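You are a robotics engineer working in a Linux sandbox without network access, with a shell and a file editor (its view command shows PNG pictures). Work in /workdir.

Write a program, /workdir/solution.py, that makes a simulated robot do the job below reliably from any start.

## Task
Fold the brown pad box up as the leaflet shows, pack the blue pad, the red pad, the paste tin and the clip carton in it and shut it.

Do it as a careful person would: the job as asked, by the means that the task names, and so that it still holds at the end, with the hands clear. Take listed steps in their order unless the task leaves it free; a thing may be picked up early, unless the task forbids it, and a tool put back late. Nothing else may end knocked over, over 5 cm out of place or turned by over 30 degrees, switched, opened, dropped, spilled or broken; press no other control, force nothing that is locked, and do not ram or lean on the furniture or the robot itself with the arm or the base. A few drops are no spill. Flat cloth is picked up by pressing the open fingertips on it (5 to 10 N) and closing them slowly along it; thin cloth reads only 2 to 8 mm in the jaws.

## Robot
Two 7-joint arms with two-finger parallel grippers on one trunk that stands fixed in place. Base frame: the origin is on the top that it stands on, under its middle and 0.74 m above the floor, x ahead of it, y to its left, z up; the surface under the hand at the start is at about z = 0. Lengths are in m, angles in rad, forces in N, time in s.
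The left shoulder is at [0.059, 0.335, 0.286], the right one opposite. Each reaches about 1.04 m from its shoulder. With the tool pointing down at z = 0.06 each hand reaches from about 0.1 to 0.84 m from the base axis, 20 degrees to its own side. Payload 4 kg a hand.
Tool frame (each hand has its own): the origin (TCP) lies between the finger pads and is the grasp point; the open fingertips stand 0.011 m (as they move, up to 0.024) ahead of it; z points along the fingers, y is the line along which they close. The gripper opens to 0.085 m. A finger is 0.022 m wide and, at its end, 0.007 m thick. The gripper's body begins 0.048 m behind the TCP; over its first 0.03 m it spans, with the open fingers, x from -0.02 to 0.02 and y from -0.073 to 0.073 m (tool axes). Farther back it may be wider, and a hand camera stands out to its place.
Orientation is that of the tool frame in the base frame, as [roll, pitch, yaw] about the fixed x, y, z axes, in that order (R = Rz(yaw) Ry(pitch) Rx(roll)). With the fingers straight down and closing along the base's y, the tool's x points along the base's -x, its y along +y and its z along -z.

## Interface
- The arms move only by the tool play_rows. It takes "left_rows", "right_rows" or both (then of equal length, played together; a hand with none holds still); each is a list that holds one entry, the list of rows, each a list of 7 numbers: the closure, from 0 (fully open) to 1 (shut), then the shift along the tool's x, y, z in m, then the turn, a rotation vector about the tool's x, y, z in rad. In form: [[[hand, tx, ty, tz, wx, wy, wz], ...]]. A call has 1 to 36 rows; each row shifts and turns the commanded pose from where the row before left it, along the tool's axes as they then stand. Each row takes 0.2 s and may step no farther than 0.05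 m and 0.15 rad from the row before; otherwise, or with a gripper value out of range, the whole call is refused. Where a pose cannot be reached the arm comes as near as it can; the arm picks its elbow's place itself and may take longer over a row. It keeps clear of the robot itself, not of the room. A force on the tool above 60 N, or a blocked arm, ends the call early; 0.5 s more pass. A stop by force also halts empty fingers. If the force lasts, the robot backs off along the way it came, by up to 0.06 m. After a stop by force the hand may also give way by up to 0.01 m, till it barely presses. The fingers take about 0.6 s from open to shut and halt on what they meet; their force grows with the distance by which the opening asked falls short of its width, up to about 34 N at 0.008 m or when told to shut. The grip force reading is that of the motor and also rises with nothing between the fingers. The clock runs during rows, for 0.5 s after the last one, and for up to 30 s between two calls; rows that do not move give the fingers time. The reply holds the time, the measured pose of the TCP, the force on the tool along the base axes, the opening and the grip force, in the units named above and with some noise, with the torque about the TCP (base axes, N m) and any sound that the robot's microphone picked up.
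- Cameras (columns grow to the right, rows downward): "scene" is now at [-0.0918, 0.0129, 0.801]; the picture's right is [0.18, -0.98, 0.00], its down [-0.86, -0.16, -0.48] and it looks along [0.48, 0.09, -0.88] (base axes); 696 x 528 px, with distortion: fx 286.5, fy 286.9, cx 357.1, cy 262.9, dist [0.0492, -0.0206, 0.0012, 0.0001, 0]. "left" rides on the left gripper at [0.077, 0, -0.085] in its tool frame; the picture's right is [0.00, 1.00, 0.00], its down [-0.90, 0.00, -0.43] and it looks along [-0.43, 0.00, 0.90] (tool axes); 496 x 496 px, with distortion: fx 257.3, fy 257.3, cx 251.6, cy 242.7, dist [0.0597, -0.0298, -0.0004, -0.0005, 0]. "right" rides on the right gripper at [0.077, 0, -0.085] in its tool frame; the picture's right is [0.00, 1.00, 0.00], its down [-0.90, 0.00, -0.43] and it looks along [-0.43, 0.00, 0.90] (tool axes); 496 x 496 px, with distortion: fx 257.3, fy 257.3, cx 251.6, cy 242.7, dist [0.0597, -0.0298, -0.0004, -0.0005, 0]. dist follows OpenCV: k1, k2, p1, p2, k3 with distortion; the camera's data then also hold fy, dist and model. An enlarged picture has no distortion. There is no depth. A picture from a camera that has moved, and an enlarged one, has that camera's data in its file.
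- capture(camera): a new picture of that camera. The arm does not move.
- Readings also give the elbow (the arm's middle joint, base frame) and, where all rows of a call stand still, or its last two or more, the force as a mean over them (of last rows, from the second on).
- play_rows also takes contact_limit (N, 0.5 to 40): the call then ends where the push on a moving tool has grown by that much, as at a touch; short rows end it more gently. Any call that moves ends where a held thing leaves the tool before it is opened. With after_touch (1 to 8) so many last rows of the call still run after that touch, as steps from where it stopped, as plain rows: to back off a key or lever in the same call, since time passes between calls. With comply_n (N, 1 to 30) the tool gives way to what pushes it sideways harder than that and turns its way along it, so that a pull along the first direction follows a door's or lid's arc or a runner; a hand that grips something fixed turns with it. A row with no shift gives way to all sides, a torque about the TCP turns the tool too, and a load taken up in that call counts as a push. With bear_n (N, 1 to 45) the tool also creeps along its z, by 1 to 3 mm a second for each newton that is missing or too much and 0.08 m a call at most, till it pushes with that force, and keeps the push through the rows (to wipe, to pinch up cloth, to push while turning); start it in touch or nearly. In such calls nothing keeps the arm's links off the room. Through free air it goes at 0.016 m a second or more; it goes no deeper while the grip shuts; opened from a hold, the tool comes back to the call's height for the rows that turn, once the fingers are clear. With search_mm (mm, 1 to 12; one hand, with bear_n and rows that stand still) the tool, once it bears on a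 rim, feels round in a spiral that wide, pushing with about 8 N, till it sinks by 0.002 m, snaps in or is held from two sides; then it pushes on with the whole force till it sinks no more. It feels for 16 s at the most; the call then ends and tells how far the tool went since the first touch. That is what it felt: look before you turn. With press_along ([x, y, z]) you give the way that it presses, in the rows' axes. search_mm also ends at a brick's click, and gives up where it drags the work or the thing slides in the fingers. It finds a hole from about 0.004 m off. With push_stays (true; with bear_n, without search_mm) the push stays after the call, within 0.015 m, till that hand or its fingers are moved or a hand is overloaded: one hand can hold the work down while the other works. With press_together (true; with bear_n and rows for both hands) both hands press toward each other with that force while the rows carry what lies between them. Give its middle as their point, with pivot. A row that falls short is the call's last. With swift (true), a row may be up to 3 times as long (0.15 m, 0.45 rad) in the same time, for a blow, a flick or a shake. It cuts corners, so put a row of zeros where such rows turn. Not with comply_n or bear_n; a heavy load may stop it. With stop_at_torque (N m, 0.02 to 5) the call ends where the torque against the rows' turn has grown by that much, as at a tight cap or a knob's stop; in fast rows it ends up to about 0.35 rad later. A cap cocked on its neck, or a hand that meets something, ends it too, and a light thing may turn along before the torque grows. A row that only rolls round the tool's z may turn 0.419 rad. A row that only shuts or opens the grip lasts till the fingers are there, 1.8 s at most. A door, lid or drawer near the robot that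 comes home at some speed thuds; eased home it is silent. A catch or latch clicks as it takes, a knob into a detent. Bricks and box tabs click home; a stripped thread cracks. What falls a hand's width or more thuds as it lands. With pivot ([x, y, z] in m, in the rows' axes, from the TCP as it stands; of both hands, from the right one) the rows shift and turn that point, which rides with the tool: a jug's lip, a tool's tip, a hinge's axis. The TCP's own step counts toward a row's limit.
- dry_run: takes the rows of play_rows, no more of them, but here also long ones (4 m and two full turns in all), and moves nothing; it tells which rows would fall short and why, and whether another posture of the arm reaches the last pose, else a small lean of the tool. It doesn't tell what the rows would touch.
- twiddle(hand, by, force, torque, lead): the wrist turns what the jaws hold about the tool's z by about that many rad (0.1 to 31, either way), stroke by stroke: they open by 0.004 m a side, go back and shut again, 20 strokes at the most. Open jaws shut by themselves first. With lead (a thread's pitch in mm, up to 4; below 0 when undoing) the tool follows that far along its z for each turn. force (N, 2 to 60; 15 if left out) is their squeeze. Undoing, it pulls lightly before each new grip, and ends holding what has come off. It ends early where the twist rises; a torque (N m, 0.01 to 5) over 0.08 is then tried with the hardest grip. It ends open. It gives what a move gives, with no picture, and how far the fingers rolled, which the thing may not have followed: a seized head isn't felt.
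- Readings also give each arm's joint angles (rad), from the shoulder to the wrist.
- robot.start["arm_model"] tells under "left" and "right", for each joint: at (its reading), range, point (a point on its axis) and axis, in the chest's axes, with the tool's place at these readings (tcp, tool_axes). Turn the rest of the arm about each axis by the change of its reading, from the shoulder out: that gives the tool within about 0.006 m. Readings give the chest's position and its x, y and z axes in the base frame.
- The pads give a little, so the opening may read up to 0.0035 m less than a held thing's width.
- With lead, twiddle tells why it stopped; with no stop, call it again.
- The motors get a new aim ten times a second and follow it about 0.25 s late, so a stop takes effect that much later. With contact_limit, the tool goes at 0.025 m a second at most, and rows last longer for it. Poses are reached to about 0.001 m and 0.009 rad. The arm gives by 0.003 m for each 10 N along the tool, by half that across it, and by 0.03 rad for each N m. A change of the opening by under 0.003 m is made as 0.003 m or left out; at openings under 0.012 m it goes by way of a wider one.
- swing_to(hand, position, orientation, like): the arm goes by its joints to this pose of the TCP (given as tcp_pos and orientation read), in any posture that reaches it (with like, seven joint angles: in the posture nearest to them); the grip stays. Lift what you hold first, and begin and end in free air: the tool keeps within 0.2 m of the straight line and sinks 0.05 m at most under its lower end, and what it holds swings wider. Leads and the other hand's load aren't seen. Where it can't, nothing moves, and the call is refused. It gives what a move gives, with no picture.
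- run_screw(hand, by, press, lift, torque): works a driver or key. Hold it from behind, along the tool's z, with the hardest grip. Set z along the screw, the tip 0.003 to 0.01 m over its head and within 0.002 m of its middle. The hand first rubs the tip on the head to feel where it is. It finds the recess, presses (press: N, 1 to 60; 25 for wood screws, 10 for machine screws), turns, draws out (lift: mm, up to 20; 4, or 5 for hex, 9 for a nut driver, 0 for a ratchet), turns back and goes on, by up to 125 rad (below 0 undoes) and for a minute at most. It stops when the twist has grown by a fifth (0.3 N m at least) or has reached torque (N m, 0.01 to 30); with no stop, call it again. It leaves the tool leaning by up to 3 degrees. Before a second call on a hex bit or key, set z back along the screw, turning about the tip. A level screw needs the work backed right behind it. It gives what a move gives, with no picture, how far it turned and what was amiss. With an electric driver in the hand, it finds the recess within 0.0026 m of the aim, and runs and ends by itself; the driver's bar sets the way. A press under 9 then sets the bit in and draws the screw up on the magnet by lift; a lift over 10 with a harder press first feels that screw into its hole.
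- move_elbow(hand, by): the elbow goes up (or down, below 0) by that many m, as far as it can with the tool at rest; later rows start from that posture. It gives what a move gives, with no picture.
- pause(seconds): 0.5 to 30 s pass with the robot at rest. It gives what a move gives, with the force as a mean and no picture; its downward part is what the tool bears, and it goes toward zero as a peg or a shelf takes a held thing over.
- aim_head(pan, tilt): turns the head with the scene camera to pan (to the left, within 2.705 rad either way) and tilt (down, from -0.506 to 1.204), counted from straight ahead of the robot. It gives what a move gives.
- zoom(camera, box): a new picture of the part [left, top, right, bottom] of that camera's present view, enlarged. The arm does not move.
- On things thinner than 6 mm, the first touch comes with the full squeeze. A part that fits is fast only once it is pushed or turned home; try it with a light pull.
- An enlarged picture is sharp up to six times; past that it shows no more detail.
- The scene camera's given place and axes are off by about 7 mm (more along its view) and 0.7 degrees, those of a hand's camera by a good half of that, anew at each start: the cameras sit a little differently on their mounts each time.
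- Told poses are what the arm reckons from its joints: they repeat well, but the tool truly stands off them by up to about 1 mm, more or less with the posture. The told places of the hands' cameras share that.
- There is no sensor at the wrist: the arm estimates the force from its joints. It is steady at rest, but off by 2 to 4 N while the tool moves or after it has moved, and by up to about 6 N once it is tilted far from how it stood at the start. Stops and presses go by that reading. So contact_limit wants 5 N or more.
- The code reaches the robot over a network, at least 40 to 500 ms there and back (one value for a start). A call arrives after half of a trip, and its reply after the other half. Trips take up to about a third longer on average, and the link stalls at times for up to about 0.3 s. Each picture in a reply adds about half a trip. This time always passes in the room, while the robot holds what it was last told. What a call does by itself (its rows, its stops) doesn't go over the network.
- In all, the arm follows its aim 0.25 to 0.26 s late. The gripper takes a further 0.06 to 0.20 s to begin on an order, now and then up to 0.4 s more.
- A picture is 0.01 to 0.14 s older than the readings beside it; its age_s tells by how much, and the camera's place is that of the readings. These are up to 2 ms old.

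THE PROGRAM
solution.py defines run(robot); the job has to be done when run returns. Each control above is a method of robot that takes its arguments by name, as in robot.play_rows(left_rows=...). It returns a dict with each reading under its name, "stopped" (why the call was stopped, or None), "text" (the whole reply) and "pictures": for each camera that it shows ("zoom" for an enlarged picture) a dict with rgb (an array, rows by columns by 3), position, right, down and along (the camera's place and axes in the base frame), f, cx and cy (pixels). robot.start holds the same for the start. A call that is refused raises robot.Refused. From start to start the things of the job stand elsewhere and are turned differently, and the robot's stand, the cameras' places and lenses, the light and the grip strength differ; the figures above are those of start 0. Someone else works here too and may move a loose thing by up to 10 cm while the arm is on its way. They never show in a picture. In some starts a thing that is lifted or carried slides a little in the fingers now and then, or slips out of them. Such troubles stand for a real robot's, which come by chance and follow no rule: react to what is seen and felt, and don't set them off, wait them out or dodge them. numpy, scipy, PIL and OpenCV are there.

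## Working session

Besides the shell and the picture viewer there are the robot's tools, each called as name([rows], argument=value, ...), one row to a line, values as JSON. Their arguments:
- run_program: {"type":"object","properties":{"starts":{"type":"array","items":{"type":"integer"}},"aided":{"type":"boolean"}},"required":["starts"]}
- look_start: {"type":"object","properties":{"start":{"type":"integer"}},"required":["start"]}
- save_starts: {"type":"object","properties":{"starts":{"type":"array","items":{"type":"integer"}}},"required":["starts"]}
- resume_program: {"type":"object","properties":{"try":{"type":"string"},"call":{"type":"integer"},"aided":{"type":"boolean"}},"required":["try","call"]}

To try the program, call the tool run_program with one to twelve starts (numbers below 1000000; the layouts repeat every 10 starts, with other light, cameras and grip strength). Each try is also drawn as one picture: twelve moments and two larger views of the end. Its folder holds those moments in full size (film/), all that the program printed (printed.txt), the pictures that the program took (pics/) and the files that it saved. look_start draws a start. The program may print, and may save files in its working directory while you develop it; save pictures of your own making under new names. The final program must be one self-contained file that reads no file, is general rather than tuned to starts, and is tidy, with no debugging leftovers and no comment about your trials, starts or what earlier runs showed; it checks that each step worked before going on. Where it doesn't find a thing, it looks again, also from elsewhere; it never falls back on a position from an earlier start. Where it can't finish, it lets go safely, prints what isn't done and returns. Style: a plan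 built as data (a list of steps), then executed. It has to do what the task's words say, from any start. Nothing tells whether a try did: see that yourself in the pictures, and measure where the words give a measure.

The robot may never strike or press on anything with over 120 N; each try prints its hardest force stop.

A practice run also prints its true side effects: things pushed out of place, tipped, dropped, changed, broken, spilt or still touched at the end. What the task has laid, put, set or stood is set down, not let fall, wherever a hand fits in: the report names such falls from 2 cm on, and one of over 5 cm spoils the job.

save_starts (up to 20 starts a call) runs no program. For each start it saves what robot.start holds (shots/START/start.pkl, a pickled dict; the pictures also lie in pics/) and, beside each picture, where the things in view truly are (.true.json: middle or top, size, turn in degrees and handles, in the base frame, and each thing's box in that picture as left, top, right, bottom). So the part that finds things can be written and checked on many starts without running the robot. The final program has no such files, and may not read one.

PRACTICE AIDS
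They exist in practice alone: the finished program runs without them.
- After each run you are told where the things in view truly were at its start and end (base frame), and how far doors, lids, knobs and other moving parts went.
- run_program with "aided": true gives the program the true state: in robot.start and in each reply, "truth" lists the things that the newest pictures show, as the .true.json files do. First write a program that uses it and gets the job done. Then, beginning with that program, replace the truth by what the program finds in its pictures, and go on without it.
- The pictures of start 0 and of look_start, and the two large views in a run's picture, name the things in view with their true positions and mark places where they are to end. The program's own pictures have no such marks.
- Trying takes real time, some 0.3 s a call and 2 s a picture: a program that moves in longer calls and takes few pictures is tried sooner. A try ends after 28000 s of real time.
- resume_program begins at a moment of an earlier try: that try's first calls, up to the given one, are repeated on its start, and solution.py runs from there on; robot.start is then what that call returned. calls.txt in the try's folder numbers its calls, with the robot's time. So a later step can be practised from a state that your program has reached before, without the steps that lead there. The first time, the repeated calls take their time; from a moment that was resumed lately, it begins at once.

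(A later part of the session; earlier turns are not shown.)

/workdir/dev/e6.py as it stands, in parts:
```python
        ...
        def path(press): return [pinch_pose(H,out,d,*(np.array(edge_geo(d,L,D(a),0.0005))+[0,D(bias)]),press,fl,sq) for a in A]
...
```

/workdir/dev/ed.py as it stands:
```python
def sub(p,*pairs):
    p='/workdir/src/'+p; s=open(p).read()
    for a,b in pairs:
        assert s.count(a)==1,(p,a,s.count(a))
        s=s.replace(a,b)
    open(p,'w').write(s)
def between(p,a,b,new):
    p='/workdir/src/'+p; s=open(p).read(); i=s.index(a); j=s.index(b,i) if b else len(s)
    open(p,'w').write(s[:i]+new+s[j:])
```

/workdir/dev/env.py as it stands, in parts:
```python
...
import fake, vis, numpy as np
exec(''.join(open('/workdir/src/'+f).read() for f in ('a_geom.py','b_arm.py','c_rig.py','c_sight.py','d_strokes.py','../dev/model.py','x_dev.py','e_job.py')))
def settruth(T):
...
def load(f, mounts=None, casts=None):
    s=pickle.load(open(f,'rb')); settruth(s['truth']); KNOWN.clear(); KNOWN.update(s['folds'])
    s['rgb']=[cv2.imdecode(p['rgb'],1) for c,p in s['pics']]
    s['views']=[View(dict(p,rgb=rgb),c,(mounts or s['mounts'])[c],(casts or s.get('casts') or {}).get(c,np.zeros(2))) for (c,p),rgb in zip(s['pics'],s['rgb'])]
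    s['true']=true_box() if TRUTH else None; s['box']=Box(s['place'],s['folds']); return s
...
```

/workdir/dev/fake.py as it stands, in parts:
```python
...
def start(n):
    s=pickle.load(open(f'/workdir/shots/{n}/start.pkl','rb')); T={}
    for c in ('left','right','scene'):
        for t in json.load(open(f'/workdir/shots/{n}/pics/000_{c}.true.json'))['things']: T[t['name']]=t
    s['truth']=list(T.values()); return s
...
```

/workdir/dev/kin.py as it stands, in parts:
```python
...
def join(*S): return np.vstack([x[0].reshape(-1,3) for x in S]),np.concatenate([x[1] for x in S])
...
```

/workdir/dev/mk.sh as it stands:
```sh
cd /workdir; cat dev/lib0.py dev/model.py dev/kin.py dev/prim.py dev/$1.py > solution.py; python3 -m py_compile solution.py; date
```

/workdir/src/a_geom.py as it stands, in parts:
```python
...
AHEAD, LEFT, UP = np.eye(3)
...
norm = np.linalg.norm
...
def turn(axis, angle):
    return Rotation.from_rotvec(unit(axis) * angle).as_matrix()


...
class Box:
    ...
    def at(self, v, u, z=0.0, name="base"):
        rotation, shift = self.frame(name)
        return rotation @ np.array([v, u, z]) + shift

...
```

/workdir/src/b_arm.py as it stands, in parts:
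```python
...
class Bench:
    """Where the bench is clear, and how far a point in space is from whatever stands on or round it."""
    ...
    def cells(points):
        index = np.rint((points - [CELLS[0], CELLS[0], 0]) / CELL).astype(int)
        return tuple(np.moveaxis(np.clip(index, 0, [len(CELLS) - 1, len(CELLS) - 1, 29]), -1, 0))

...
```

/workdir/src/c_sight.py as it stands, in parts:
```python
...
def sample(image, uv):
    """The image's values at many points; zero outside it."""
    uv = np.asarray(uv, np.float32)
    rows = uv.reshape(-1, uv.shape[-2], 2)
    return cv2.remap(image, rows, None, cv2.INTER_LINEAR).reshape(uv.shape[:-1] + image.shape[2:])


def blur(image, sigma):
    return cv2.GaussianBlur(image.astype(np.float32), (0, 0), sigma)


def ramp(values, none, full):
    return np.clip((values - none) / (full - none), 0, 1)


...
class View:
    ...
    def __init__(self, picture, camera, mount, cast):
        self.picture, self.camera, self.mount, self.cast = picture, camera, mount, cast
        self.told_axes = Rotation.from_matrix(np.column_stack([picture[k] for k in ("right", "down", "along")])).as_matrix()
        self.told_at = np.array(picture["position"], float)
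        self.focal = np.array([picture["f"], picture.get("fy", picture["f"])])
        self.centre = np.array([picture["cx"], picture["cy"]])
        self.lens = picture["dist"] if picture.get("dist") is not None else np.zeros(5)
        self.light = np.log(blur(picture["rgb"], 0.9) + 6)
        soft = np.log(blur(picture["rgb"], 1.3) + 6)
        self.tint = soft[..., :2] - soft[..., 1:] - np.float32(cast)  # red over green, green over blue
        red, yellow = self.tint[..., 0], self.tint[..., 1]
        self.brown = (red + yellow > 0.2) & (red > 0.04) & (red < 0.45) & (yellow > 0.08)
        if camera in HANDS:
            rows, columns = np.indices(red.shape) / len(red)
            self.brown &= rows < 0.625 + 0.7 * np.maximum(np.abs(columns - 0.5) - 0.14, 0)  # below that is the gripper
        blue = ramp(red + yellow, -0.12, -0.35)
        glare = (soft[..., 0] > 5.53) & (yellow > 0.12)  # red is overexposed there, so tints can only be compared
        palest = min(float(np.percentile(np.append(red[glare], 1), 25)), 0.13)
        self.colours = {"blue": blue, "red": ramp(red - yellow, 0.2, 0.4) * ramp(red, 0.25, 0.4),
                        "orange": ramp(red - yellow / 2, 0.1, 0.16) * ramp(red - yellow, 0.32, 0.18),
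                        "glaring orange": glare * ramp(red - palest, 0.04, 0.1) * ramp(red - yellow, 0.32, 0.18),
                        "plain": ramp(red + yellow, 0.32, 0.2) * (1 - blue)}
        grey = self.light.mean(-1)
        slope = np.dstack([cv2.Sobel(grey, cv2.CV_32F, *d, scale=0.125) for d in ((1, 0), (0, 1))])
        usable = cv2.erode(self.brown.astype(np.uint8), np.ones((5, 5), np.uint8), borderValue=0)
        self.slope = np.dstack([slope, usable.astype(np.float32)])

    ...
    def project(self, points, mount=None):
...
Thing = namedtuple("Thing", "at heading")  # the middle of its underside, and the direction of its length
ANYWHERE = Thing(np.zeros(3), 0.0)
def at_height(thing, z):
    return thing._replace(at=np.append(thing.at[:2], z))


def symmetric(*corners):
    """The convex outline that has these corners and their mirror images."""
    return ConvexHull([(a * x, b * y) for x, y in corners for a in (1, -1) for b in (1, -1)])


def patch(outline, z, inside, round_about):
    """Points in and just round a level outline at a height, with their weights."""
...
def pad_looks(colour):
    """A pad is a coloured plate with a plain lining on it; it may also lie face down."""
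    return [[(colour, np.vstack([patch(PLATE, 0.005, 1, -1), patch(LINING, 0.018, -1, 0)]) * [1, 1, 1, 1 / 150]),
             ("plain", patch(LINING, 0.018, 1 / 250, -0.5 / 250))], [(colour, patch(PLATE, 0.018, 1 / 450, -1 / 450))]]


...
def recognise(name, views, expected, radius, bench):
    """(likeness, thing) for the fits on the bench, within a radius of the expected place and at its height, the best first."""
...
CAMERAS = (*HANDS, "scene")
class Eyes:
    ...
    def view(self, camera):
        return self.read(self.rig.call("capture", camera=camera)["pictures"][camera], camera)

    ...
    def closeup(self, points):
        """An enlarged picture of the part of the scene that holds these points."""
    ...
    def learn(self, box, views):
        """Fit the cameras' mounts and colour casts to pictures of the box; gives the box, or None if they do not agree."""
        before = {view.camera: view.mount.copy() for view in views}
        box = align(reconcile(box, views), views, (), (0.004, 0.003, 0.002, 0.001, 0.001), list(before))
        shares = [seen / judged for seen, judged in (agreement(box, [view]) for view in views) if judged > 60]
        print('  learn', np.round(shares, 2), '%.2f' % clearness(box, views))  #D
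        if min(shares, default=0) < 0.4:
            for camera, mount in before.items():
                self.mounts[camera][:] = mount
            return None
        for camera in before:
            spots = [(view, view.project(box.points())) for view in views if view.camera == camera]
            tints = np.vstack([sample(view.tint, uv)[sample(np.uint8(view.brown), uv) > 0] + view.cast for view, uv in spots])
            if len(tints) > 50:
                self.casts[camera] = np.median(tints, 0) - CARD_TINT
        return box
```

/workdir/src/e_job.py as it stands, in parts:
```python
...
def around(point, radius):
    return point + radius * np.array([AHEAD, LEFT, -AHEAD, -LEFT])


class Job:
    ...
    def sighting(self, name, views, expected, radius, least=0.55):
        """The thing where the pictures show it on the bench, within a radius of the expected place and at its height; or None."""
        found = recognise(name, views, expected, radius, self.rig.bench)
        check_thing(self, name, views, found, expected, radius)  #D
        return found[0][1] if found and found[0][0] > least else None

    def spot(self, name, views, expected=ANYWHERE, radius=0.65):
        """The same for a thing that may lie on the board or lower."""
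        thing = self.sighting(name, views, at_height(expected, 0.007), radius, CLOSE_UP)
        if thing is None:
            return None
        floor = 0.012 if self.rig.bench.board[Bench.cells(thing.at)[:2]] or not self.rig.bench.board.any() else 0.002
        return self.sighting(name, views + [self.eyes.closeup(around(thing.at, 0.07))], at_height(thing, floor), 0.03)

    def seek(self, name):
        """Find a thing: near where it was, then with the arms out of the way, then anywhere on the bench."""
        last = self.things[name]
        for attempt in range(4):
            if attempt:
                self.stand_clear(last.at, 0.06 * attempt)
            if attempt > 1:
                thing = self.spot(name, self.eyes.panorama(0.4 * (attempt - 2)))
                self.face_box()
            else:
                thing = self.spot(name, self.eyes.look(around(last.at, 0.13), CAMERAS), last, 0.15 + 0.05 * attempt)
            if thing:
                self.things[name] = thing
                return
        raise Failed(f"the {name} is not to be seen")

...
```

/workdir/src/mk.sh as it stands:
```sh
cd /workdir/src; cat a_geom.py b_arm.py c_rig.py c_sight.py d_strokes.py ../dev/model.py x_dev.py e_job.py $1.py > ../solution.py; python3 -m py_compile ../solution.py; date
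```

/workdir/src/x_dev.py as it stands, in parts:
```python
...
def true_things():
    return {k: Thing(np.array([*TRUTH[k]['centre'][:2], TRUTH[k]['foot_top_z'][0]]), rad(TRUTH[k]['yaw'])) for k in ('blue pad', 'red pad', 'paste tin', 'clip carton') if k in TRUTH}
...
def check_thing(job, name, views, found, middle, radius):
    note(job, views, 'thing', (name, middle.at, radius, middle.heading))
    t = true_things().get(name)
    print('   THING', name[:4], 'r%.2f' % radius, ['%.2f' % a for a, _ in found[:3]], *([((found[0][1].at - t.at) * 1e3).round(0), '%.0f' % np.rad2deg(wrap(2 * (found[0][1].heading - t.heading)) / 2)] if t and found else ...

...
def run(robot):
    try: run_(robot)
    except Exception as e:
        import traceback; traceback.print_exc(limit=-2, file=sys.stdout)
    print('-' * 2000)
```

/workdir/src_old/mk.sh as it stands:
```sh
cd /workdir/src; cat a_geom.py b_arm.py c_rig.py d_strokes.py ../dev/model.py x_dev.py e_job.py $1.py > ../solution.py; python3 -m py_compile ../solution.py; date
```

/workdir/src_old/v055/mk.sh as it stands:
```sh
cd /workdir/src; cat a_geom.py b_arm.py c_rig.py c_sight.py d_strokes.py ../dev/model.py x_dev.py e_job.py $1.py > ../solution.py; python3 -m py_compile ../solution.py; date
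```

```bash
cd /workdir/dev; cat > /tmp/e.py <<'E'
from ed import *
sub('c_sight.py',
 ('''        blue = ramp(red + yellow, -0.12, -0.35)
''','''        sharp = blur(np.log(picture["rgb"] + np.float32(6)), 0.6)  # keeps the narrow rims of the pads
        rosy, sallow = np.moveaxis(sharp[..., :2] - sharp[..., 1:] - np.float32(cast), -1, 0)
        blue = ramp(rosy + sallow, -0.12, -0.35)
'''),
 ('"red": ramp(red - yellow, 0.2, 0.4) * ramp(red, 0.25, 0.4),','"red": ramp(rosy - sallow, 0.2, 0.4) * ramp(rosy, 0.25, 0.4),'),
 ('1 / 450, -1 / 450','1 / 450, -1 / 200'),
 ('''        glare = (soft[..., 0] > 5.53) & (yellow > 0.12)  # red is overexposed there, so tints can only be compared
''','''        self.true_card = self.brown & (soft[..., 0] < 5.5)
        glare = (soft[..., 0] > 5.53) & (yellow > 0.12)  # red is overexposed there, so tints can only be compared
'''),
 ('sample(np.uint8(view.brown), uv) > 0] + view.cast','sample(np.uint8(view.true_card), uv) > 0] + view.cast'))
between('e_job.py','    def spot(self','    def seek','''    def spot(self, name, views, expected=ANYWHERE, radius=0.65):
        """The same for a thing that may lie on the board or lower; its likeliest places are looked at enlarged."""
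        bench, judged = self.rig.bench, []
        found = recognise(name, views, at_height(expected, 0.007), radius, bench)
        check_thing(self, name, views, found, at_height(expected, 0.007), radius)  #D
        for score, guess in found:
            if score > 0.3 and len(judged) < 3 and all(norm(guess.at - other.at) > 0.03 for other in judged):
                judged.append(guess)
                floor = 0.012 if bench.board[Bench.cells(guess.at)[:2]] or not bench.board.any() else 0.002
                thing = self.sighting(name, views + [self.eyes.closeup(around(guess.at, 0.07))], at_height(guess, floor), 0.03)
                if thing:
                    return thing
        return None

''')
E
PYTHONPATH=$PYTHONPATH:. python3 /tmp/e.py; cat > /tmp/t9.py <<'E'
from env import *
class Any:
    def support(s,p): return 0*p[...,0]
for a in '062_start46:500 062_start46:512 062_start46:586 062_start46:555 062_start46:488 062_start46:494'.split():
    r,n=a.split(':')
    s=load(f'/workdir/runs/{r}/snap_{int(n):04d}_thing.pkl',None,{'left':np.array([-0.06,0.01]),'right':np.array([-0.07,0.01]),'scene':np.array([0.04,0.07])}); j=s['judged']
    fo=recognise(j[0],s['views'],Thing(j[1],j[3]),j[2],Any()); t=true_things()[j[0]]
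    print(a,[(round(float(sc),2),round(float(norm(th.at[:2]-t.at[:2])),3)) for sc,th in fo[:5]])
E
OMP_NUM_THREADS=1 PYTHONPATH=$PYTHONPATH:. python3 /tmp/t9.py; cat ../src/c_rig.py
```

```text
062_start46:500 [(0.65, 0.001), (0.65, 0.001), (0.65, 0.001), (0.18, 0.002), (0.17, 0.003)]
062_start46:512 [(0.62, 0.002), (0.62, 0.002), (0.55, 0.004), (0.18, 0.007), (0.17, 0.004)]
062_start46:586 [(0.44, 0.003), (0.43, 0.004), (0.15, 0.011)]
062_start46:555 [(0.61, 0.004), (0.61, 0.004), (0.12, 0.006)]
062_start46:488 [(0.68, 0.001), (0.68, 0.001), (0.68, 0.001), (0.18, 0.002), (0.18, 0.003)]
062_start46:494 [(0.87, 0.004), (0.87, 0.003), (0.73, 0.008), (0.73, 0.008), (0.55, 0.096)]
# ---------------------------------------------------------------- moving the arms

POSTURES = np.array([[-2.95, -0.5, -1.8, 0.6, -2.95, -1.95, -2.95], [2.95, 1.5, 1.8, 2.48, 2.95, 1.95, 2.95]])
TUCKED = np.array([0, -0.3, 0, 2.25, 0, 1.19, 0])
RAISED = np.array([0, 0.15, 0, 1.65, 0, 1.34, 0])


class Rig:
    """The robot, with the poses that its hands were last told to take."""

    def __init__(self, robot):
        self.robot = robot
        self.reading = robot.start
        chest = np.array(robot.start["chest position"])
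        self.arms = {hand: Arm(robot.start["arm_model"][hand], chest) for hand in HANDS}
        self.aim = {hand: self.measured(hand) for hand in HANDS}
        self.random = np.random.default_rng(0)
        self.bench = None

    def call(self, control, **arguments):
        reply = getattr(self.robot, control)(**arguments)
        if "left_tcp_pos" in reply:
            self.reading = reply
        return reply

    def measured(self, hand):
        axes = Rotation.from_euler("xyz", self.reading[hand + "_orientation"]).as_matrix()
        opening = float(np.clip(self.reading[hand + "_gripper_width"], 0, FULL_OPENING))
        return Pose(np.array(self.reading[hand + "_tcp_pos"], float), axes, opening * (opening > 0.002))

    def settle(self, hand):
        """Go on from where the hand has come to stand."""
        self.aim[hand] = self.measured(hand)._replace(opening=self.aim[hand].opening)
        return self.aim[hand]

    def force(self, hand):
        return np.array(self.reading[hand + "_contact_force"], float)

    def joints(self, hand):
        return np.array(self.reading[hand + "_joint angles"], float)

    def body(self, hand):
        return self.arms[hand].spheres(self.joints(hand), self.aim[hand].opening)

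    def shape(self):
        """Spheres round the whole robot but its head."""
        posts = MAST[:-1] + [arm.column for arm in self.arms.values()]
        parts = [(np.linspace(a, b, 24)[:22], np.full(22, r)) for a, b, r in posts] + [self.body(hand) for hand in HANDS]
        return np.vstack([centres for centres, _ in parts]), np.concatenate([radii for _, radii in parts]) + 0.012

    def lag(self, hand):
        """How far the hand stands from where it was sent."""
        return self.measured(hand).at - self.aim[hand].at

    @staticmethod
    def between(start, poses, step):
        """The poses with others put in, so that each is one row from the one before."""
        path = []
        for pose in poses:
            spin = Rotation.from_matrix(start.axes.T @ pose.axes).as_rotvec()
            count = max(1, int(np.ceil(max(norm(pose.at - start.at) / step, norm(spin) / 0.14))))
            for f in np.arange(1, count + 1) / count:
                path.append(Pose(start.at + (pose.at - start.at) * f,
                                 start.axes @ Rotation.from_rotvec(spin * f).as_matrix(),
                                 start.opening + (pose.opening - start.opening) * f))
            start = pose
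        return path

    @staticmethod
    def rows(start, path):
        return [[[closure(b.opening), *map(float, (b.at - a.at) @ a.axes),
                  *map(float, Rotation.from_matrix(a.axes.T @ b.axes).as_rotvec())]
                 for a, b in zip([start] + path, path)]]

    def play(self, poses, step=0.04, carrying=False, **options):
        """Take each hand through its poses; tells whether that ran to its end.

        Card that slides out of half-open fingers also stops the robot, which matters only when carrying."""
        paths = {hand: self.between(self.aim[hand], list(poses[hand]), step) for hand in poses}
        length = max(map(len, paths.values()))
        paths = {hand: path + path[-1:] * (length - len(path)) for hand, path in paths.items()}
        reply = self.call("play_rows", **{hand + "_rows": self.rows(self.aim[hand], path[:36]) for hand, path in paths.items()}, **options)
        stopped = reply["stopped"] or ""
        row = re.search(r"row (\d+)", stopped)
        played = int(row[1]) if row else min(length, 36)
        self.aim.update({hand: path[played - 1] for hand, path in paths.items()})
        if stopped:
            aims = dict(self.aim)
            for hand in HANDS:
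                self.settle(hand)
            if carrying or "held thing" not in stopped:
                return False
            self.play({hand: [aims[hand]] for hand in HANDS if hand in paths or norm(aims[hand].at - self.aim[hand].at) > 0.002}, 0.008)
        return played == length or self.play({hand: path[played:] for hand, path in paths.items()}, step, carrying, **options)

    def move(self, hand, *poses, **options):
        return self.play({hand: poses}, **options)

    def shift(self, hand, by, **options):
        return self.move(hand, self.aim[hand]._replace(at=self.aim[hand].at + by), **options)

    def grip(self, hand, opening):
        if abs(opening - self.aim[hand].opening) > 0.001:
            self.move(hand, self.aim[hand]._replace(opening=opening))

    def reaches(self, poses):
        """Whether each arm can follow its poses from the posture that it has."""
        reply = self.robot.dry_run(**{hand + "_rows": self.rows(self.aim[hand], list(poses[hand])) for hand in poses})
        return "fall short" not in reply["text"]

    def rise(self, *hands):
        for hand in hands + hands[:-1]:
            pose = hovering(self.aim[hand])
            if pose.at[2] > self.aim[hand].at[2] + 0.005:
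                self.move(hand, pose)
                if norm(self.lag(hand)) > 0.004:
                    self.settle(hand)

    def clearance(self, hand, joints, obstacles):
        """The room round an arm that travels through these postures."""
        arm, other = self.arms[hand], self.arms[OTHER[hand]]
        centres, radii = arm.spheres(joints, self.aim[hand].opening)
        n = len(HAND_RADII)
        folded = norm(centres[..., :n, None, :] - centres[..., None, n:n + 5:2, :], axis=-1).min(-1) - radii[:n] - LINK_RADII[0]
        return np.min([to_capsules(centres, radii, MAST + [other.column]), arm.fence(centres),
                       to_capsules(centres[..., :n, :], radii[:n], [arm.column]), folded.min(-1),
                       norm(centres[..., n - 1, :2] - arm.shoulder[:2], axis=-1) - 0.11,
                       gap(centres, radii, *self.body(OTHER[hand])) - 0.012, (centres[..., 2] - radii).min(-1) - 0.05,
                       gap(centres[..., :n, :], radii[:n], obstacles[obstacles[:, 2] > 0.045], 0.005),
                       self.bench.room(centres, radii)], 0)

    def route(self, hand, goal, obstacles):
        """Postures to pass through on a clear way to the goal, or None."""
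        start = self.joints(hand)
        at_start, at_goal = self.clearance(hand, np.array([start, goal]), obstacles)

        def clear(a, b):
            a, b = np.broadcast_arrays(np.atleast_2d(a), b)
            good = np.arange(len(a))
            for samples in (3, 22):
                joints = a[good, None] + (b - a)[good, None] * np.linspace(0, 1, samples + 1)[1:, None]
                wanted = np.minimum(at_start + 0.04 * np.abs(joints - start).max(-1), at_goal + 0.04 * np.abs(joints - goal).max(-1))
                if len(good):
                    good = good[(self.clearance(hand, joints, obstacles) > np.minimum(wanted, 0.025) - 0.005).all(1)]
            return good

        if at_goal < -0.004:
            return None
        trees = [[[start]], [[goal]]]  # the ways found so far from each end
        for growth in range(24):
            near, far = (np.array([branch[-1] for branch in tree]) for tree in trees)
            lengths = norm(near[:, None] - far, axis=-1)
            lengths *= self.random.uniform(1, 2, lengths.shape)
            i, j = np.unravel_index(np.argsort(lengths, None)[:200], lengths.shape)
            joined = [trees[0][i[n]] + trees[1][j[n]][::-1] for n in clear(near[i], far[j])]
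            if joined:
                rest, route = min(joined, key=lambda way: norm(np.diff(way, axis=0), axis=1).sum()), []
                while len(rest) > 1:
                    rest = rest[1 + max(clear(rest[0], np.array(rest[1:])), default=0):]
                    route.append(rest[0])
                return route
            for tree, tips in zip(trees, (near, far)):
                vias = self.scatter(start, goal, 0.2 + 0.1 * (growth % 6))
                parents = (norm(vias[:, None] - tips, axis=-1) * self.random.uniform(1, 1.5, (len(vias), len(tips)))).argmin(1)
                vias += (tips[parents] - vias) * self.random.uniform(-0.5, 0.9, (len(vias), 1)).clip(0)
                tree += [tree[parents[n]] + [vias[n]] for n in clear(tips[parents], vias)]
        return None

    def scatter(self, start, goal, spread, count=150):
        """Postures between two others, more or less drawn in."""
        vias = start + (goal - start) * self.random.uniform(0, 1, (count, 7))
        drawn = np.array([TUCKED, RAISED])[self.random.integers(2, size=count)]
        flipped = np.abs(vias[:, 4]) > 1.6
        drawn[flipped, 4:6] = np.column_stack([2.9 * np.sign(vias[:, 4]), -drawn[:, 5]])[flipped]
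        vias[:, 1:6] += (drawn - vias)[:, 1:6] * self.random.uniform(0, 1, (count, 1))
        return np.clip(vias + self.random.normal(0, spread, vias.shape) * [1, 0.5, 1, 0.5, 1, 1, 1], *POSTURES)

    def swing(self, hand, goal, pose=None, halvings=3):
        """Go straight by the joints, in hops short enough for swing_to to take the same way; tells whether it did."""
        arm, start = self.arms[hand], self.joints(hand)
        tcp, axes, points, _ = arm.forward(np.linspace(start, goal, 12))
        direct = (to_segment(tcp, tcp[0], tcp[-1] + 1e-6).max() < 0.1 and tcp[:, 2].min() > tcp[[0, -1], 2].min() - 0.03
                  and np.abs(goal - start)[:6].max() < 1.3)
        if direct or not halvings:
            end = pose or Pose(tcp[-1], axes[-1], 0)
            try:
                reply = self.call("swing_to", hand=hand, position=end.at.tolist(), like=goal.tolist(),
                                  orientation=Rotation.from_matrix(end.axes).as_euler("xyz").tolist())
            except self.robot.Refused:
                print('    room', self.clearance(hand, np.array([start, goal]), np.zeros((0, 3))), start, goal)  #D
                if halvings < 3:
                    return False
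            else:
                end = self.measured(hand) if reply["stopped"] else end
                self.aim[hand] = end._replace(opening=self.aim[hand].opening)
                return not reply["stopped"] and norm(self.reading[hand + "_elbow"] - points[-1, 3]) < 0.04
        return self.swing(hand, (start + goal) / 2, None, halvings - 1) and self.swing(hand, goal, pose, halvings - 1)

    def make_room(self, hand, obstacles):
        """Ease a hand away from whatever it stands close to."""
        joints = self.joints(hand) + self.random.normal(0, 0.06, (200, 7))
        room = self.clearance(hand, np.vstack([joints, self.joints(hand)]), obstacles)
        tcp, axes, _, _ = self.arms[hand].forward(joints)
        room[:-1] -= np.maximum(self.aim[hand].at[2] - tcp[:, 2], 0)
        if room[-1] < 0.008 and room.argmax() < len(joints):
            self.move(hand, Pose(tcp[room.argmax()], axes[room.argmax()], self.aim[hand].opening))

    def travel(self, hand, joints, obstacles, pose=None):
        """Bring an arm through free air to a posture, which is that of the pose if one is given."""
        self.rise(hand)
        if pose and np.abs(joints - self.joints(hand)).max() < 0.03:
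            return self.move(hand, pose._replace(opening=self.aim[hand].opening))
        for _ in range(3):
            route = self.route(hand, joints, obstacles)
            if route is None:
                return False
            if all(self.swing(hand, via) for via in route[:-1]) and self.swing(hand, joints, pose):
                return True
            self.make_room(hand, obstacles)
        return False

    def stand_aside(self, hand, centres, obstacles, room=0.08):
        """Take an arm the shortest way to where it is well clear of these points."""
        arm, now = self.arms[hand], self.joints(hand)
        self.rise(hand)
        if gap(*self.body(hand), centres, 0.05) > room:
            return True
        joints = np.array([[pan, *shape[1:6], roll] for pan in np.linspace(-2.9, 2.9, 21) for shape in (TUCKED, RAISED)
                           for roll in np.clip(now[6] + np.array([-1.5, 0, 1.5]), -2.9, 2.9)])
        cost = (np.abs(joints - now) @ [1, 0.5, 0.3, 0.3, 0.2, 0.2, 0.2] + tightness(self.clearance(hand, joints, obstacles) - 0.01)
                + 60 * np.maximum(room - gap(*arm.spheres(joints, self.aim[hand].opening), centres, 0.05), 0))
        return any(self.travel(hand, joints[n], obstacles) for n in np.argsort(cost)[:9:2] if np.isfinite(cost[n]))

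    def take_places(self, wanted, obstacles):
        """Bring each hand over the start of its way, in an order that keeps them apart; an idle arm stands aside."""
        self.rise(*HANDS)
        swept = {way.hand: way.centres.reshape(-1, 3) for way in wanted}
        for hand in set(HANDS) - set(swept):
            self.stand_aside(hand, swept[OTHER[hand]], obstacles)
        waiting = {way.hand: way for way in wanted}
        for attempt in range(4):
            for hand in [*waiting, *waiting][:2 * len(waiting) - 1]:
                if hand in waiting and self.travel(hand, waiting[hand].joints, obstacles, waiting[hand].start):
                    del waiting[hand]
            if not waiting:
                return self.play({way.hand: [way.start] for way in wanted})
            way = list(waiting.values())[attempt % len(waiting)]
            passage = self.arms[way.hand].spheres(np.linspace(self.joints(way.hand), way.joints, 8), 0.0)[0]
            self.stand_aside(OTHER[way.hand], passage.reshape(-1, 3), obstacles, 0.1 + 0.05 * attempt)
            waiting = {way.hand: way, **{other.hand: other for other in wanted}}
        return False

    def bear(self, hand, push, idle=None):
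        """Lower a hand that stands on or just over the work till it presses with about that force."""
        depth = 0.004 + push / 5000 if idle is None else 0.002
        idle = self.force(hand)[2] if idle is None else idle
        for _ in range(5):
            self.shift(hand, -UP * depth, step=0.004)
            missing = push - (self.force(hand)[2] - idle)
            if missing < 0.12 * push:
                return True
            depth = min(missing / 2600, 0.006)
        return False
```

```bash
cd /workdir/dev; cat > /tmp/t10.py <<'E'
from env import *
import collections
F=sorted(glob.glob('/workdir/runs/06[02]*/snap_*_thing.pkl')+glob.glob('/workdir/runs/05[68]*/snap_*_thing.pkl'))
D=collections.defaultdict(list)
for f in F:
    j=pickle.load(open(f,'rb'))['judged']
    if 'pad' not in j[0] or j[2]>0.03: continue
    s=load(f); t=true_things().get(j[0]); v=s['views'][-1]
    if t is None: continue
    P=patch(symmetric((0.025,0.01)),0.018,1,0)[:,:3]@turn(UP,t.heading).T+t.at
    tt=np.median(sample(v.tint,v.project(P)).sum(-1))
    D[f.split('/')[3]].append((v.camera,tt))
for k,L in D.items():
    print(k,*['%s %.2f..%.2f'%(c,np.median([t for a,t in L if a==c]),np.percentile([t for a,t in L if a==c],80)) for c in CAMERAS if any(a==c for a,_ in L)])
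E
OMP_NUM_THREADS=1 PYTHONPATH=$PYTHONPATH:. python3 /tmp/t10.py
```

```text
056_start20 left 0.21..0.22 right 0.19..0.20 scene 0.20..0.21
056_start21 left 0.20..0.21 right 0.20..0.20 scene 0.19..0.20
056_start22 left 0.20..0.21 right 0.19..0.21 scene 0.20..0.20
056_start25 left 0.22..0.22 scene 0.17..0.20
056_start27 left 0.20..0.21 scene 0.18..0.19
056_start29 left 0.19..0.20 right 0.21..0.21 scene 0.20..0.20
058_start33 left 0.20..0.21 scene 0.10..0.18
058_start34 left 0.20..0.20 right 0.19..0.19 scene 0.19..0.19
058_start35 left 0.21..0.23 scene 0.18..0.19
058_start36 left 0.21..0.22 right 0.21..0.21 scene 0.20..0.21
058_start38 left 0.17..0.19 right 0.18..0.20 scene 0.18..0.19
058_start47 left 0.17..0.18 scene 0.16..0.16
060_start33 left 0.20..0.21 scene 0.19..0.19
060_start34 left 0.20..0.20 right 0.19..0.19 scene 0.19..0.19
060_start43 left 0.20..0.21 scene 0.17..0.20
060_start45 left 0.19..0.19 scene 0.17..0.18
060_start52 left 0.21..0.22 right 0.21..0.21 scene 0.20..0.20
060_start57 left 0.13..0.16 scene 0.13..0.15
062_start34 left 0.20..0.20 right 0.19..0.19 scene 0.19..0.19
062_start44 left 0.23..0.24 right 0.21..0.22 scene 0.20..0.21
062_start46 left 0.31..0.32 right 0.23..0.23 scene 0.18..0.20
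062_start48 left 0.18..0.20 scene 0.10..0.18
062_start52 left 0.21..0.22 right 0.21..0.21 scene 0.20..0.20
```

```bash
cd /workdir/dev; python3 - <<'E'
from ed import *
sub('c_sight.py',('"plain": ramp(red + yellow, 0.32, 0.2)','"plain": ramp(red + yellow, 0.39, 0.28)'))
E
cp /tmp/o1 /tmp/p1; cp /tmp/o2 /tmp/p2; sed -i 's/^sets=.*/sets=[None]/' /tmp/t6.py
(OMP_NUM_THREADS=1 PYTHONPATH=$PYTHONPATH:. timeout 570 python3 /tmp/t6.py 0 > /tmp/o1 2>&1 &  OMP_NUM_THREADS=1 PYTHONPATH=$PYTHONPATH:. timeout 570 python3 /tmp/t6.py 1 > /tmp/o2 2>&1; wait); cat > /tmp/s6.py <<'E'
import numpy as np
O={tuple(l.split()[:2]):l.split() for f in ('/tmp/p1','/tmp/p2') for l in open(f)}
R=[l.split() for f in ('/tmp/o1','/tmp/o2') for l in open(f)]; R=[O[tuple(r[:2])][:7]+r[4:] for r in R if len(r)==7]
print(len(R))
for name in ('blue','red','clip'):
    for rad in ('0.02','0.03','0.15'):
        A=np.array([r[4:] for r in R if r[2]==name and r[3]==rad],float)
        if len(A): print(name,rad,len(A),'score p5',np.percentile(A[:,[0,3]],5,0).round(2),'med',np.median(A[:,[0,3]],0).round(2),'err med',np.median(A[:,[1,4]],0).round(4),'p95',np.percentile(A[:,[1,4]],95,0).round(4),'bad max',A[:,[2,5]].max(0).round(2))
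for r in R:
    a=np.array(r[4:],float)
    if a[3]<0.55 or a[4]>0.01 or a[5]>0.52: print(*r)
E
python3 /tmp/s6.py
```

```text
508
blue 0.02 39 score p5 [0.22 0.49] med [0.65 0.68] err med [0.0014 0.0013] p95 [0.0096 0.0031] bad max [0. 0.]
blue 0.03 56 score p5 [0.67 0.73] med [0.79 0.81] err med [0.0022 0.0022] p95 [0.0074 0.0084] bad max [0.18 0.19]
blue 0.15 55 score p5 [0. 0.] med [0.76 0.79] err med [0.0028 0.0034] p95 [0.0167 0.0167] bad max [0.76 0.56]
red 0.02 36 score p5 [0.55 0.66] med [0.66 0.71] err med [0.0019 0.0017] p95 [0.0033 0.003 ] bad max [0. 0.]
red 0.03 52 score p5 [0.64 0.68] med [0.84 0.86] err med [0.0022 0.0024] p95 [0.0065 0.0069] bad max [0.   0.18]
red 0.15 51 score p5 [0.4 0.4] med [0.82 0.84] err med [0.0035 0.0036] p95 [0.0062 0.0115] bad max [0.56 0.6 ]
clip 0.02 36 score p5 [0.55 0.56] med [0.87 0.87] err med [0.0012 0.0012] p95 [0.0169 0.0169] bad max [0. 0.]
clip 0.03 71 score p5 [0.85 0.85] med [0.93 0.94] err med [0.0017 0.0017] p95 [0.0064 0.0064] bad max [0.35 0.36]
clip 0.15 51 score p5 [0.82 0.83] med [0.87 0.89] err med [0.0025 0.0025] p95 [0.0036 0.0037] bad max [0.48 0.55]
058_start33 0807 red 0.15 0.4466 0.0033 0.1162 0.4503 0.0028 0.1237
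058_start35 0869 red 0.15 0.4532 0.0013 0.0 0.4679 0.0013 0.1282
058_start47 0767 blue 0.15 0.0 0.0169 0.0 0.0 0.0169 0.0
058_start47 0821 red 0.15 0.3268 0.0207 0.0758 0.3398 0.0199 0.0778
060_start33 0497 blue 0.15 0.5112 0.0031 0.0 0.5323 0.0031 0.0
060_start43 0527 blue 0.15 0.0 0.0172 0.0 0.0 0.0172 0.0
060_start43 0581 red 0.15 0.3451 0.0046 0.0849 0.3524 0.0176 0.0863
060_start43 0681 clip 0.02 0.0 0.0598 0.0 0.0 0.0598 0.0
060_start45 0745 red 0.15 0.681 0.0027 0.5593 0.7297 0.0027 0.5989
060_start52 0579 clip 0.02 0.0 0.0612 0.0 0.0 0.0612 0.0
062_start44 0647 clip 0.15 0.8633 0.0036 0.4513 0.9115 0.0036 0.5453
062_start44 0663 clip 0.15 0.8637 0.0036 0.4581 0.9184 0.0039 0.5488
062_start46 0494 blue 0.15 0.8624 0.0027 0.7539 0.8734 0.004 0.5612
062_start46 0500 blue 0.02 0.2123 0.0096 0.0 0.4781 0.0003 0.0
062_start46 0518 blue 0.15 0.8617 0.0027 0.7553 0.8732 0.004 0.5599
062_start46 0524 blue 0.02 0.2264 0.0114 0.0 0.4907 0.0025 0.0
062_start46 0543 blue 0.15 0.859 0.0027 0.7552 0.87 0.004 0.5603
062_start46 0586 red 0.02 0.1565 0.0105 0.0 0.2201 0.0035 0.0
058_start35 0870 red 0.03 0.4188 0.003 0.0 0.4262 0.003 0.0
058_start38 0805 blue 0.15 0.0 0.016 0.0 0.0 0.016 0.0
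058_start38 0843 red 0.15 0.0 0.0159 0.0 0.0 0.0159 0.0
060_start33 0498 blue 0.03 0.5241 0.0048 0.0 0.5338 0.0048 0.0
060_start45 0654 blue 0.15 0.0 0.0171 0.0 0.0 0.0171 0.0
062_start46 0488 blue 0.02 0.2716 0.0096 0.0 0.5395 0.0008 0.0
062_start46 0506 blue 0.15 0.8586 0.0027 0.5845 0.8705 0.004 0.5617
062_start46 0512 blue 0.02 0.1631 0.0023 0.0 0.4514 0.0022 0.0
062_start46 0530 blue 0.15 0.8629 0.0027 0.5855 0.873 0.004 0.5636
062_start46 0537 blue 0.02 0.3065 0.0049 0.0 0.5338 0.0027 0.0
062_start48 0586 blue 0.15 0.0 0.0166 0.0 0.0 0.0166 0.0
```

save_starts(starts=[120,121,122,123,124,125,126,127,128,129,130,131,132,133,134,135,136,137,138,139])

```text
shots/120: start.pkl, pics/000_scene.true.json, pics/000_right.true.json, pics/000_left.true.json
shots/121: start.pkl, pics/000_scene.true.json, pics/000_right.true.json, pics/000_left.true.json
shots/122: start.pkl, pics/000_scene.true.json, pics/000_right.true.json, pics/000_left.true.json
shots/123: start.pkl, pics/000_scene.true.json, pics/000_right.true.json, pics/000_left.true.json
shots/124: start.pkl, pics/000_scene.true.json, pics/000_right.true.json, pics/000_left.true.json
shots/125: start.pkl, pics/000_scene.true.json, pics/000_right.true.json, pics/000_left.true.json
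shots/126: start.pkl, pics/000_scene.true.json, pics/000_right.true.json, pics/000_left.true.json
shots/127: start.pkl, pics/000_scene.true.json, pics/000_right.true.json, pics/000_left.true.json
shots/128: start.pkl, pics/000_scene.true.json, pics/000_right.true.json, pics/000_left.true.json
shots/129: start.pkl, pics/000_scene.true.json, pics/000_right.true.json, pics/000_left.true.json
shots/130: start.pkl, pics/000_scene.true.json, pics/000_right.true.json, pics/000_left.true.json
shots/131: start.pkl, pics/000_scene.true.json, pics/000_right.true.json, pics/000_left.true.json
shots/132: start.pkl, pics/000_scene.true.json, pics/000_right.true.json, pics/000_left.true.json
shots/133: start.pkl, pics/000_scene.true.json, pics/000_right.true.json, pics/000_left.true.json
shots/134: start.pkl, pics/000_scene.true.json, pics/000_right.true.json, pics/000_left.true.json
shots/135: start.pkl, pics/000_scene.true.json, pics/000_right.true.json, pics/000_left.true.json
shots/136: start.pkl, pics/000_scene.true.json, pics/000_right.true.json, pics/000_left.true.json
shots/137: start.pkl, pics/000_scene.true.json, pics/000_right.true.json, pics/000_left.true.json
shots/138: start.pkl, pics/000_scene.true.json, pics/000_right.true.json, pics/000_left.true.json
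shots/139: start.pkl, pics/000_scene.true.json, pics/000_right.true.json, pics/000_left.true.json
```

```bash
cd /workdir/dev; cat > /tmp/t11.py <<'E'
import pickle,numpy as np,cv2,glob,os
for n in [*range(100,140),46,6,16]:
    f=f'/workdir/shots/{n}/start.pkl'
    if os.path.exists(f): P={c:p['rgb'] for c,p in pickle.load(open(f,'rb'))['pictures'].items()}
    else: P={c:cv2.imread(glob.glob(f'/workdir/runs/*start{n}/pics/000_{c}.png')[-1])[...,::-1] for c in ('scene','left','right')}
    o=[]
    for c in ('scene','left','right'):
        g=P[c].astype(np.float32); y=g.mean(-1); L=np.log(y+6)
        hp=L-cv2.GaussianBlur(L,(0,0),1.0); bp=cv2.GaussianBlur(L,(0,0),1.0)-cv2.GaussianBlur(L,(0,0),2.5)
        o.append('m%3d p90 %3d nz%4.1f sh%4.2f rb%5.2f'%(y.mean(),np.percentile(g[...,0],90),np.median(np.abs(hp))*1000,np.percentile(np.abs(hp),99)/np.percentile(np.abs(bp),99),np.log(g[...,0].mean()/g[...,2].mean())))
    print(n,' | '.join(o))
E
python3 /tmp/t11.py | sort -k1.3,1.3 -s
```

```text
46 m108 p90 213 nz 7.6 sh0.94 rb 0.25 | m156 p90 255 nz 5.3 sh0.85 rb 0.15 | m161 p90 254 nz 7.5 sh0.74 rb 0.21
16 m 93 p90 200 nz12.0 sh1.07 rb 0.10 | m113 p90 195 nz 6.9 sh0.91 rb 0.14 | m100 p90 168 nz 9.0 sh0.80 rb 0.29
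100 m114 p90 215 nz 7.9 sh1.06 rb 0.15 | m103 p90 196 nz 9.4 sh0.96 rb 0.26 | m 99 p90 187 nz 8.6 sh0.81 rb 0.50
110 m 86 p90 194 nz12.6 sh1.09 rb 0.08 | m113 p90 164 nz 6.8 sh0.77 rb 0.04 | m101 p90 194 nz 6.7 sh0.82 rb 0.29
120 m 97 p90 215 nz10.3 sh1.12 rb 0.09 | m116 p90 222 nz 8.1 sh0.88 rb 0.11 | m115 p90 219 nz 9.2 sh0.85 rb 0.40
130 m103 p90 250 nz13.9 sh0.84 rb 0.13 | m115 p90 229 nz 8.1 sh1.11 rb 0.17 | m108 p90 207 nz10.3 sh0.82 rb 0.39
101 m103 p90 247 nz 7.3 sh0.87 rb 0.06 | m111 p90 220 nz 6.2 sh0.89 rb 0.11 | m137 p90 244 nz 7.0 sh0.69 rb 0.29
111 m106 p90 254 nz 8.0 sh0.90 rb 0.14 | m115 p90 171 nz 7.6 sh0.65 rb 0.09 | m115 p90 198 nz 6.8 sh0.92 rb 0.27
121 m 99 p90 176 nz 8.6 sh1.16 rb 0.07 | m 94 p90 162 nz 7.8 sh1.13 rb 0.08 | m 87 p90 147 nz 9.4 sh1.00 rb 0.26
131 m 87 p90 211 nz11.2 sh1.09 rb 0.15 | m106 p90 206 nz12.9 sh0.78 rb 0.21 | m 94 p90 175 nz 9.0 sh0.85 rb 0.45
102 m 82 p90 155 nz 8.6 sh1.14 rb 0.03 | m 89 p90 159 nz 8.6 sh1.15 rb 0.08 | m106 p90 195 nz 7.1 sh1.12 rb 0.36
112 m102 p90 254 nz15.2 sh1.17 rb 0.07 | m 96 p90 147 nz 6.2 sh0.71 rb 0.02 | m 96 p90 153 nz 7.0 sh0.91 rb 0.20
122 m 95 p90 219 nz 8.5 sh1.08 rb 0.16 | m111 p90 213 nz11.9 sh0.60 rb 0.26 | m102 p90 187 nz 5.7 sh0.65 rb 0.46
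132 m 98 p90 214 nz 6.8 sh0.74 rb-0.01 | m102 p90 146 nz14.8 sh1.14 rb 0.02 | m 91 p90 150 nz12.0 sh0.71 rb 0.27
103 m105 p90 204 nz13.8 sh1.14 rb 0.15 | m118 p90 218 nz 6.1 sh0.64 rb 0.03 | m108 p90 152 nz 6.6 sh0.64 rb 0.04
113 m 84 p90 181 nz16.1 sh1.00 rb 0.17 | m109 p90 231 nz 8.6 sh1.07 rb 0.21 | m 99 p90 154 nz12.3 sh0.71 rb 0.09
123 m111 p90 211 nz 7.9 sh0.96 rb 0.14 | m101 p90 190 nz 6.4 sh0.95 rb 0.10 | m110 p90 171 nz 9.2 sh1.06 rb 0.13
133 m 99 p90 168 nz 9.2 sh1.23 rb 0.08 | m104 p90 174 nz 6.1 sh0.76 rb 0.10 | m 87 p90 117 nz 6.3 sh0.77 rb 0.09
104 m101 p90 209 nz11.8 sh0.83 rb-0.00 | m108 p90 214 nz 8.4 sh0.77 rb 0.20 | m 98 p90 178 nz 9.4 sh1.02 rb 0.30
114 m106 p90 189 nz 7.5 sh0.96 rb 0.05 | m 97 p90 157 nz10.2 sh0.79 rb-0.01 | m 99 p90 187 nz 9.4 sh0.72 rb 0.28
124 m 93 p90 238 nz13.5 sh0.78 rb 0.24 | m105 p90 214 nz 5.9 sh0.59 rb 0.13 | m112 p90 212 nz 6.7 sh0.53 rb 0.36
134 m 91 p90 173 nz15.5 sh1.07 rb 0.06 | m105 p90 192 nz10.9 sh0.69 rb 0.10 | m109 p90 190 nz 9.3 sh0.87 rb 0.28
105 m 88 p90 193 nz 8.3 sh1.01 rb 0.19 | m101 p90 153 nz 9.8 sh0.77 rb 0.04 | m116 p90 175 nz 4.5 sh0.56 rb 0.06
115 m122 p90 213 nz11.6 sh0.85 rb 0.10 | m110 p90 162 nz 4.2 sh0.53 rb-0.03 | m112 p90 154 nz 6.0 sh0.58 rb-0.04
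125 m 89 p90 171 nz14.4 sh0.92 rb 0.14 | m 92 p90 141 nz11.1 sh0.83 rb 0.09 | m 94 p90 132 nz 6.8 sh0.64 rb 0.07
135 m100 p90 208 nz11.6 sh1.11 rb 0.06 | m103 p90 216 nz10.4 sh0.79 rb 0.14 | m 98 p90 139 nz 8.4 sh0.68 rb 0.05
106 m112 p90 206 nz 8.5 sh0.82 rb 0.11 | m109 p90 185 nz 7.7 sh0.66 rb 0.07 | m132 p90 202 nz 9.3 sh1.06 rb 0.12
116 m 85 p90 219 nz16.6 sh0.84 rb 0.19 | m103 p90 188 nz 7.0 sh0.70 rb 0.21 | m 92 p90 158 nz 7.0 sh0.75 rb 0.40
126 m103 p90 230 nz 8.3 sh1.20 rb 0.08 | m 99 p90 180 nz 8.9 sh0.68 rb 0.17 | m110 p90 203 nz 6.9 sh0.82 rb 0.38
136 m110 p90 207 nz14.1 sh1.16 rb 0.14 | m104 p90 144 nz 5.0 sh0.59 rb 0.02 | m109 p90 174 nz 6.7 sh1.01 rb 0.18
107 m 92 p90 185 nz 7.7 sh1.05 rb 0.08 | m103 p90 141 nz 4.4 sh0.50 rb-0.11 | m 99 p90 134 nz 6.9 sh0.74 rb-0.07
117 m103 p90 203 nz 7.6 sh1.18 rb 0.19 | m 79 p90 146 nz10.4 sh1.04 rb 0.13 | m 94 p90 141 nz 7.2 sh0.81 rb 0.16
127 m 93 p90 188 nz13.7 sh1.08 rb 0.10 | m104 p90 145 nz 6.4 sh1.07 rb-0.01 | m104 p90 150 nz 7.7 sh0.83 rb 0.04
137 m 89 p90 180 nz13.5 sh0.83 rb 0.15 | m114 p90 236 nz 8.2 sh0.64 rb 0.09 | m 89 p90 142 nz 6.4 sh0.71 rb 0.08
108 m108 p90 215 nz 8.6 sh1.21 rb 0.13 | m 93 p90 179 nz 6.6 sh0.97 rb 0.10 | m101 p90 145 nz 9.7 sh0.54 rb 0.05
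118 m100 p90 193 nz11.4 sh1.01 rb 0.17 | m 94 p90 203 nz14.1 sh0.87 rb 0.24 | m109 p90 163 nz 6.0 sh0.56 rb 0.03
128 m104 p90 198 nz 8.4 sh1.18 rb 0.12 | m111 p90 158 nz 6.3 sh0.67 rb 0.04 | m109 p90 156 nz10.2 sh0.80 rb 0.07
138 m 97 p90 204 nz 9.9 sh1.15 rb 0.11 | m111 p90 189 nz 9.4 sh0.63 rb 0.08 | m102 p90 144 nz 6.9 sh0.87 rb 0.06
109 m122 p90 231 nz 6.6 sh0.85 rb 0.11 | m131 p90 196 nz 5.0 sh0.73 rb 0.06 | m132 p90 239 nz 6.2 sh0.84 rb 0.36
119 m 92 p90 250 nz10.3 sh1.18 rb 0.13 | m 88 p90 156 nz 7.2 sh0.63 rb 0.07 | m116 p90 211 nz11.6 sh1.05 rb 0.30
129 m 92 p90 177 nz12.7 sh1.23 rb 0.09 | m118 p90 182 nz 9.3 sh0.92 rb 0.04 | m118 p90 174 nz 6.5 sh0.51 rb 0.00
139 m100 p90 184 nz14.4 sh0.80 rb 0.06 | m116 p90 159 nz 9.7 sh0.73 rb-0.06 | m134 p90 236 nz 6.8 sh0.89 rb 0.34
6 m 85 p90 230 nz20.0 sh1.07 rb 0.13 | m100 p90 196 nz 7.5 sh0.61 rb 0.17 | m106 p90 197 nz 9.6 sh1.05 rb 0.36
```

```bash
cd /workdir; sed -i "s/print('-' \* 2000)/print('-' * 1800)/" src/x_dev.py; sh src/mk.sh m1
```

```text
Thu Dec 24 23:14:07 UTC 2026
```

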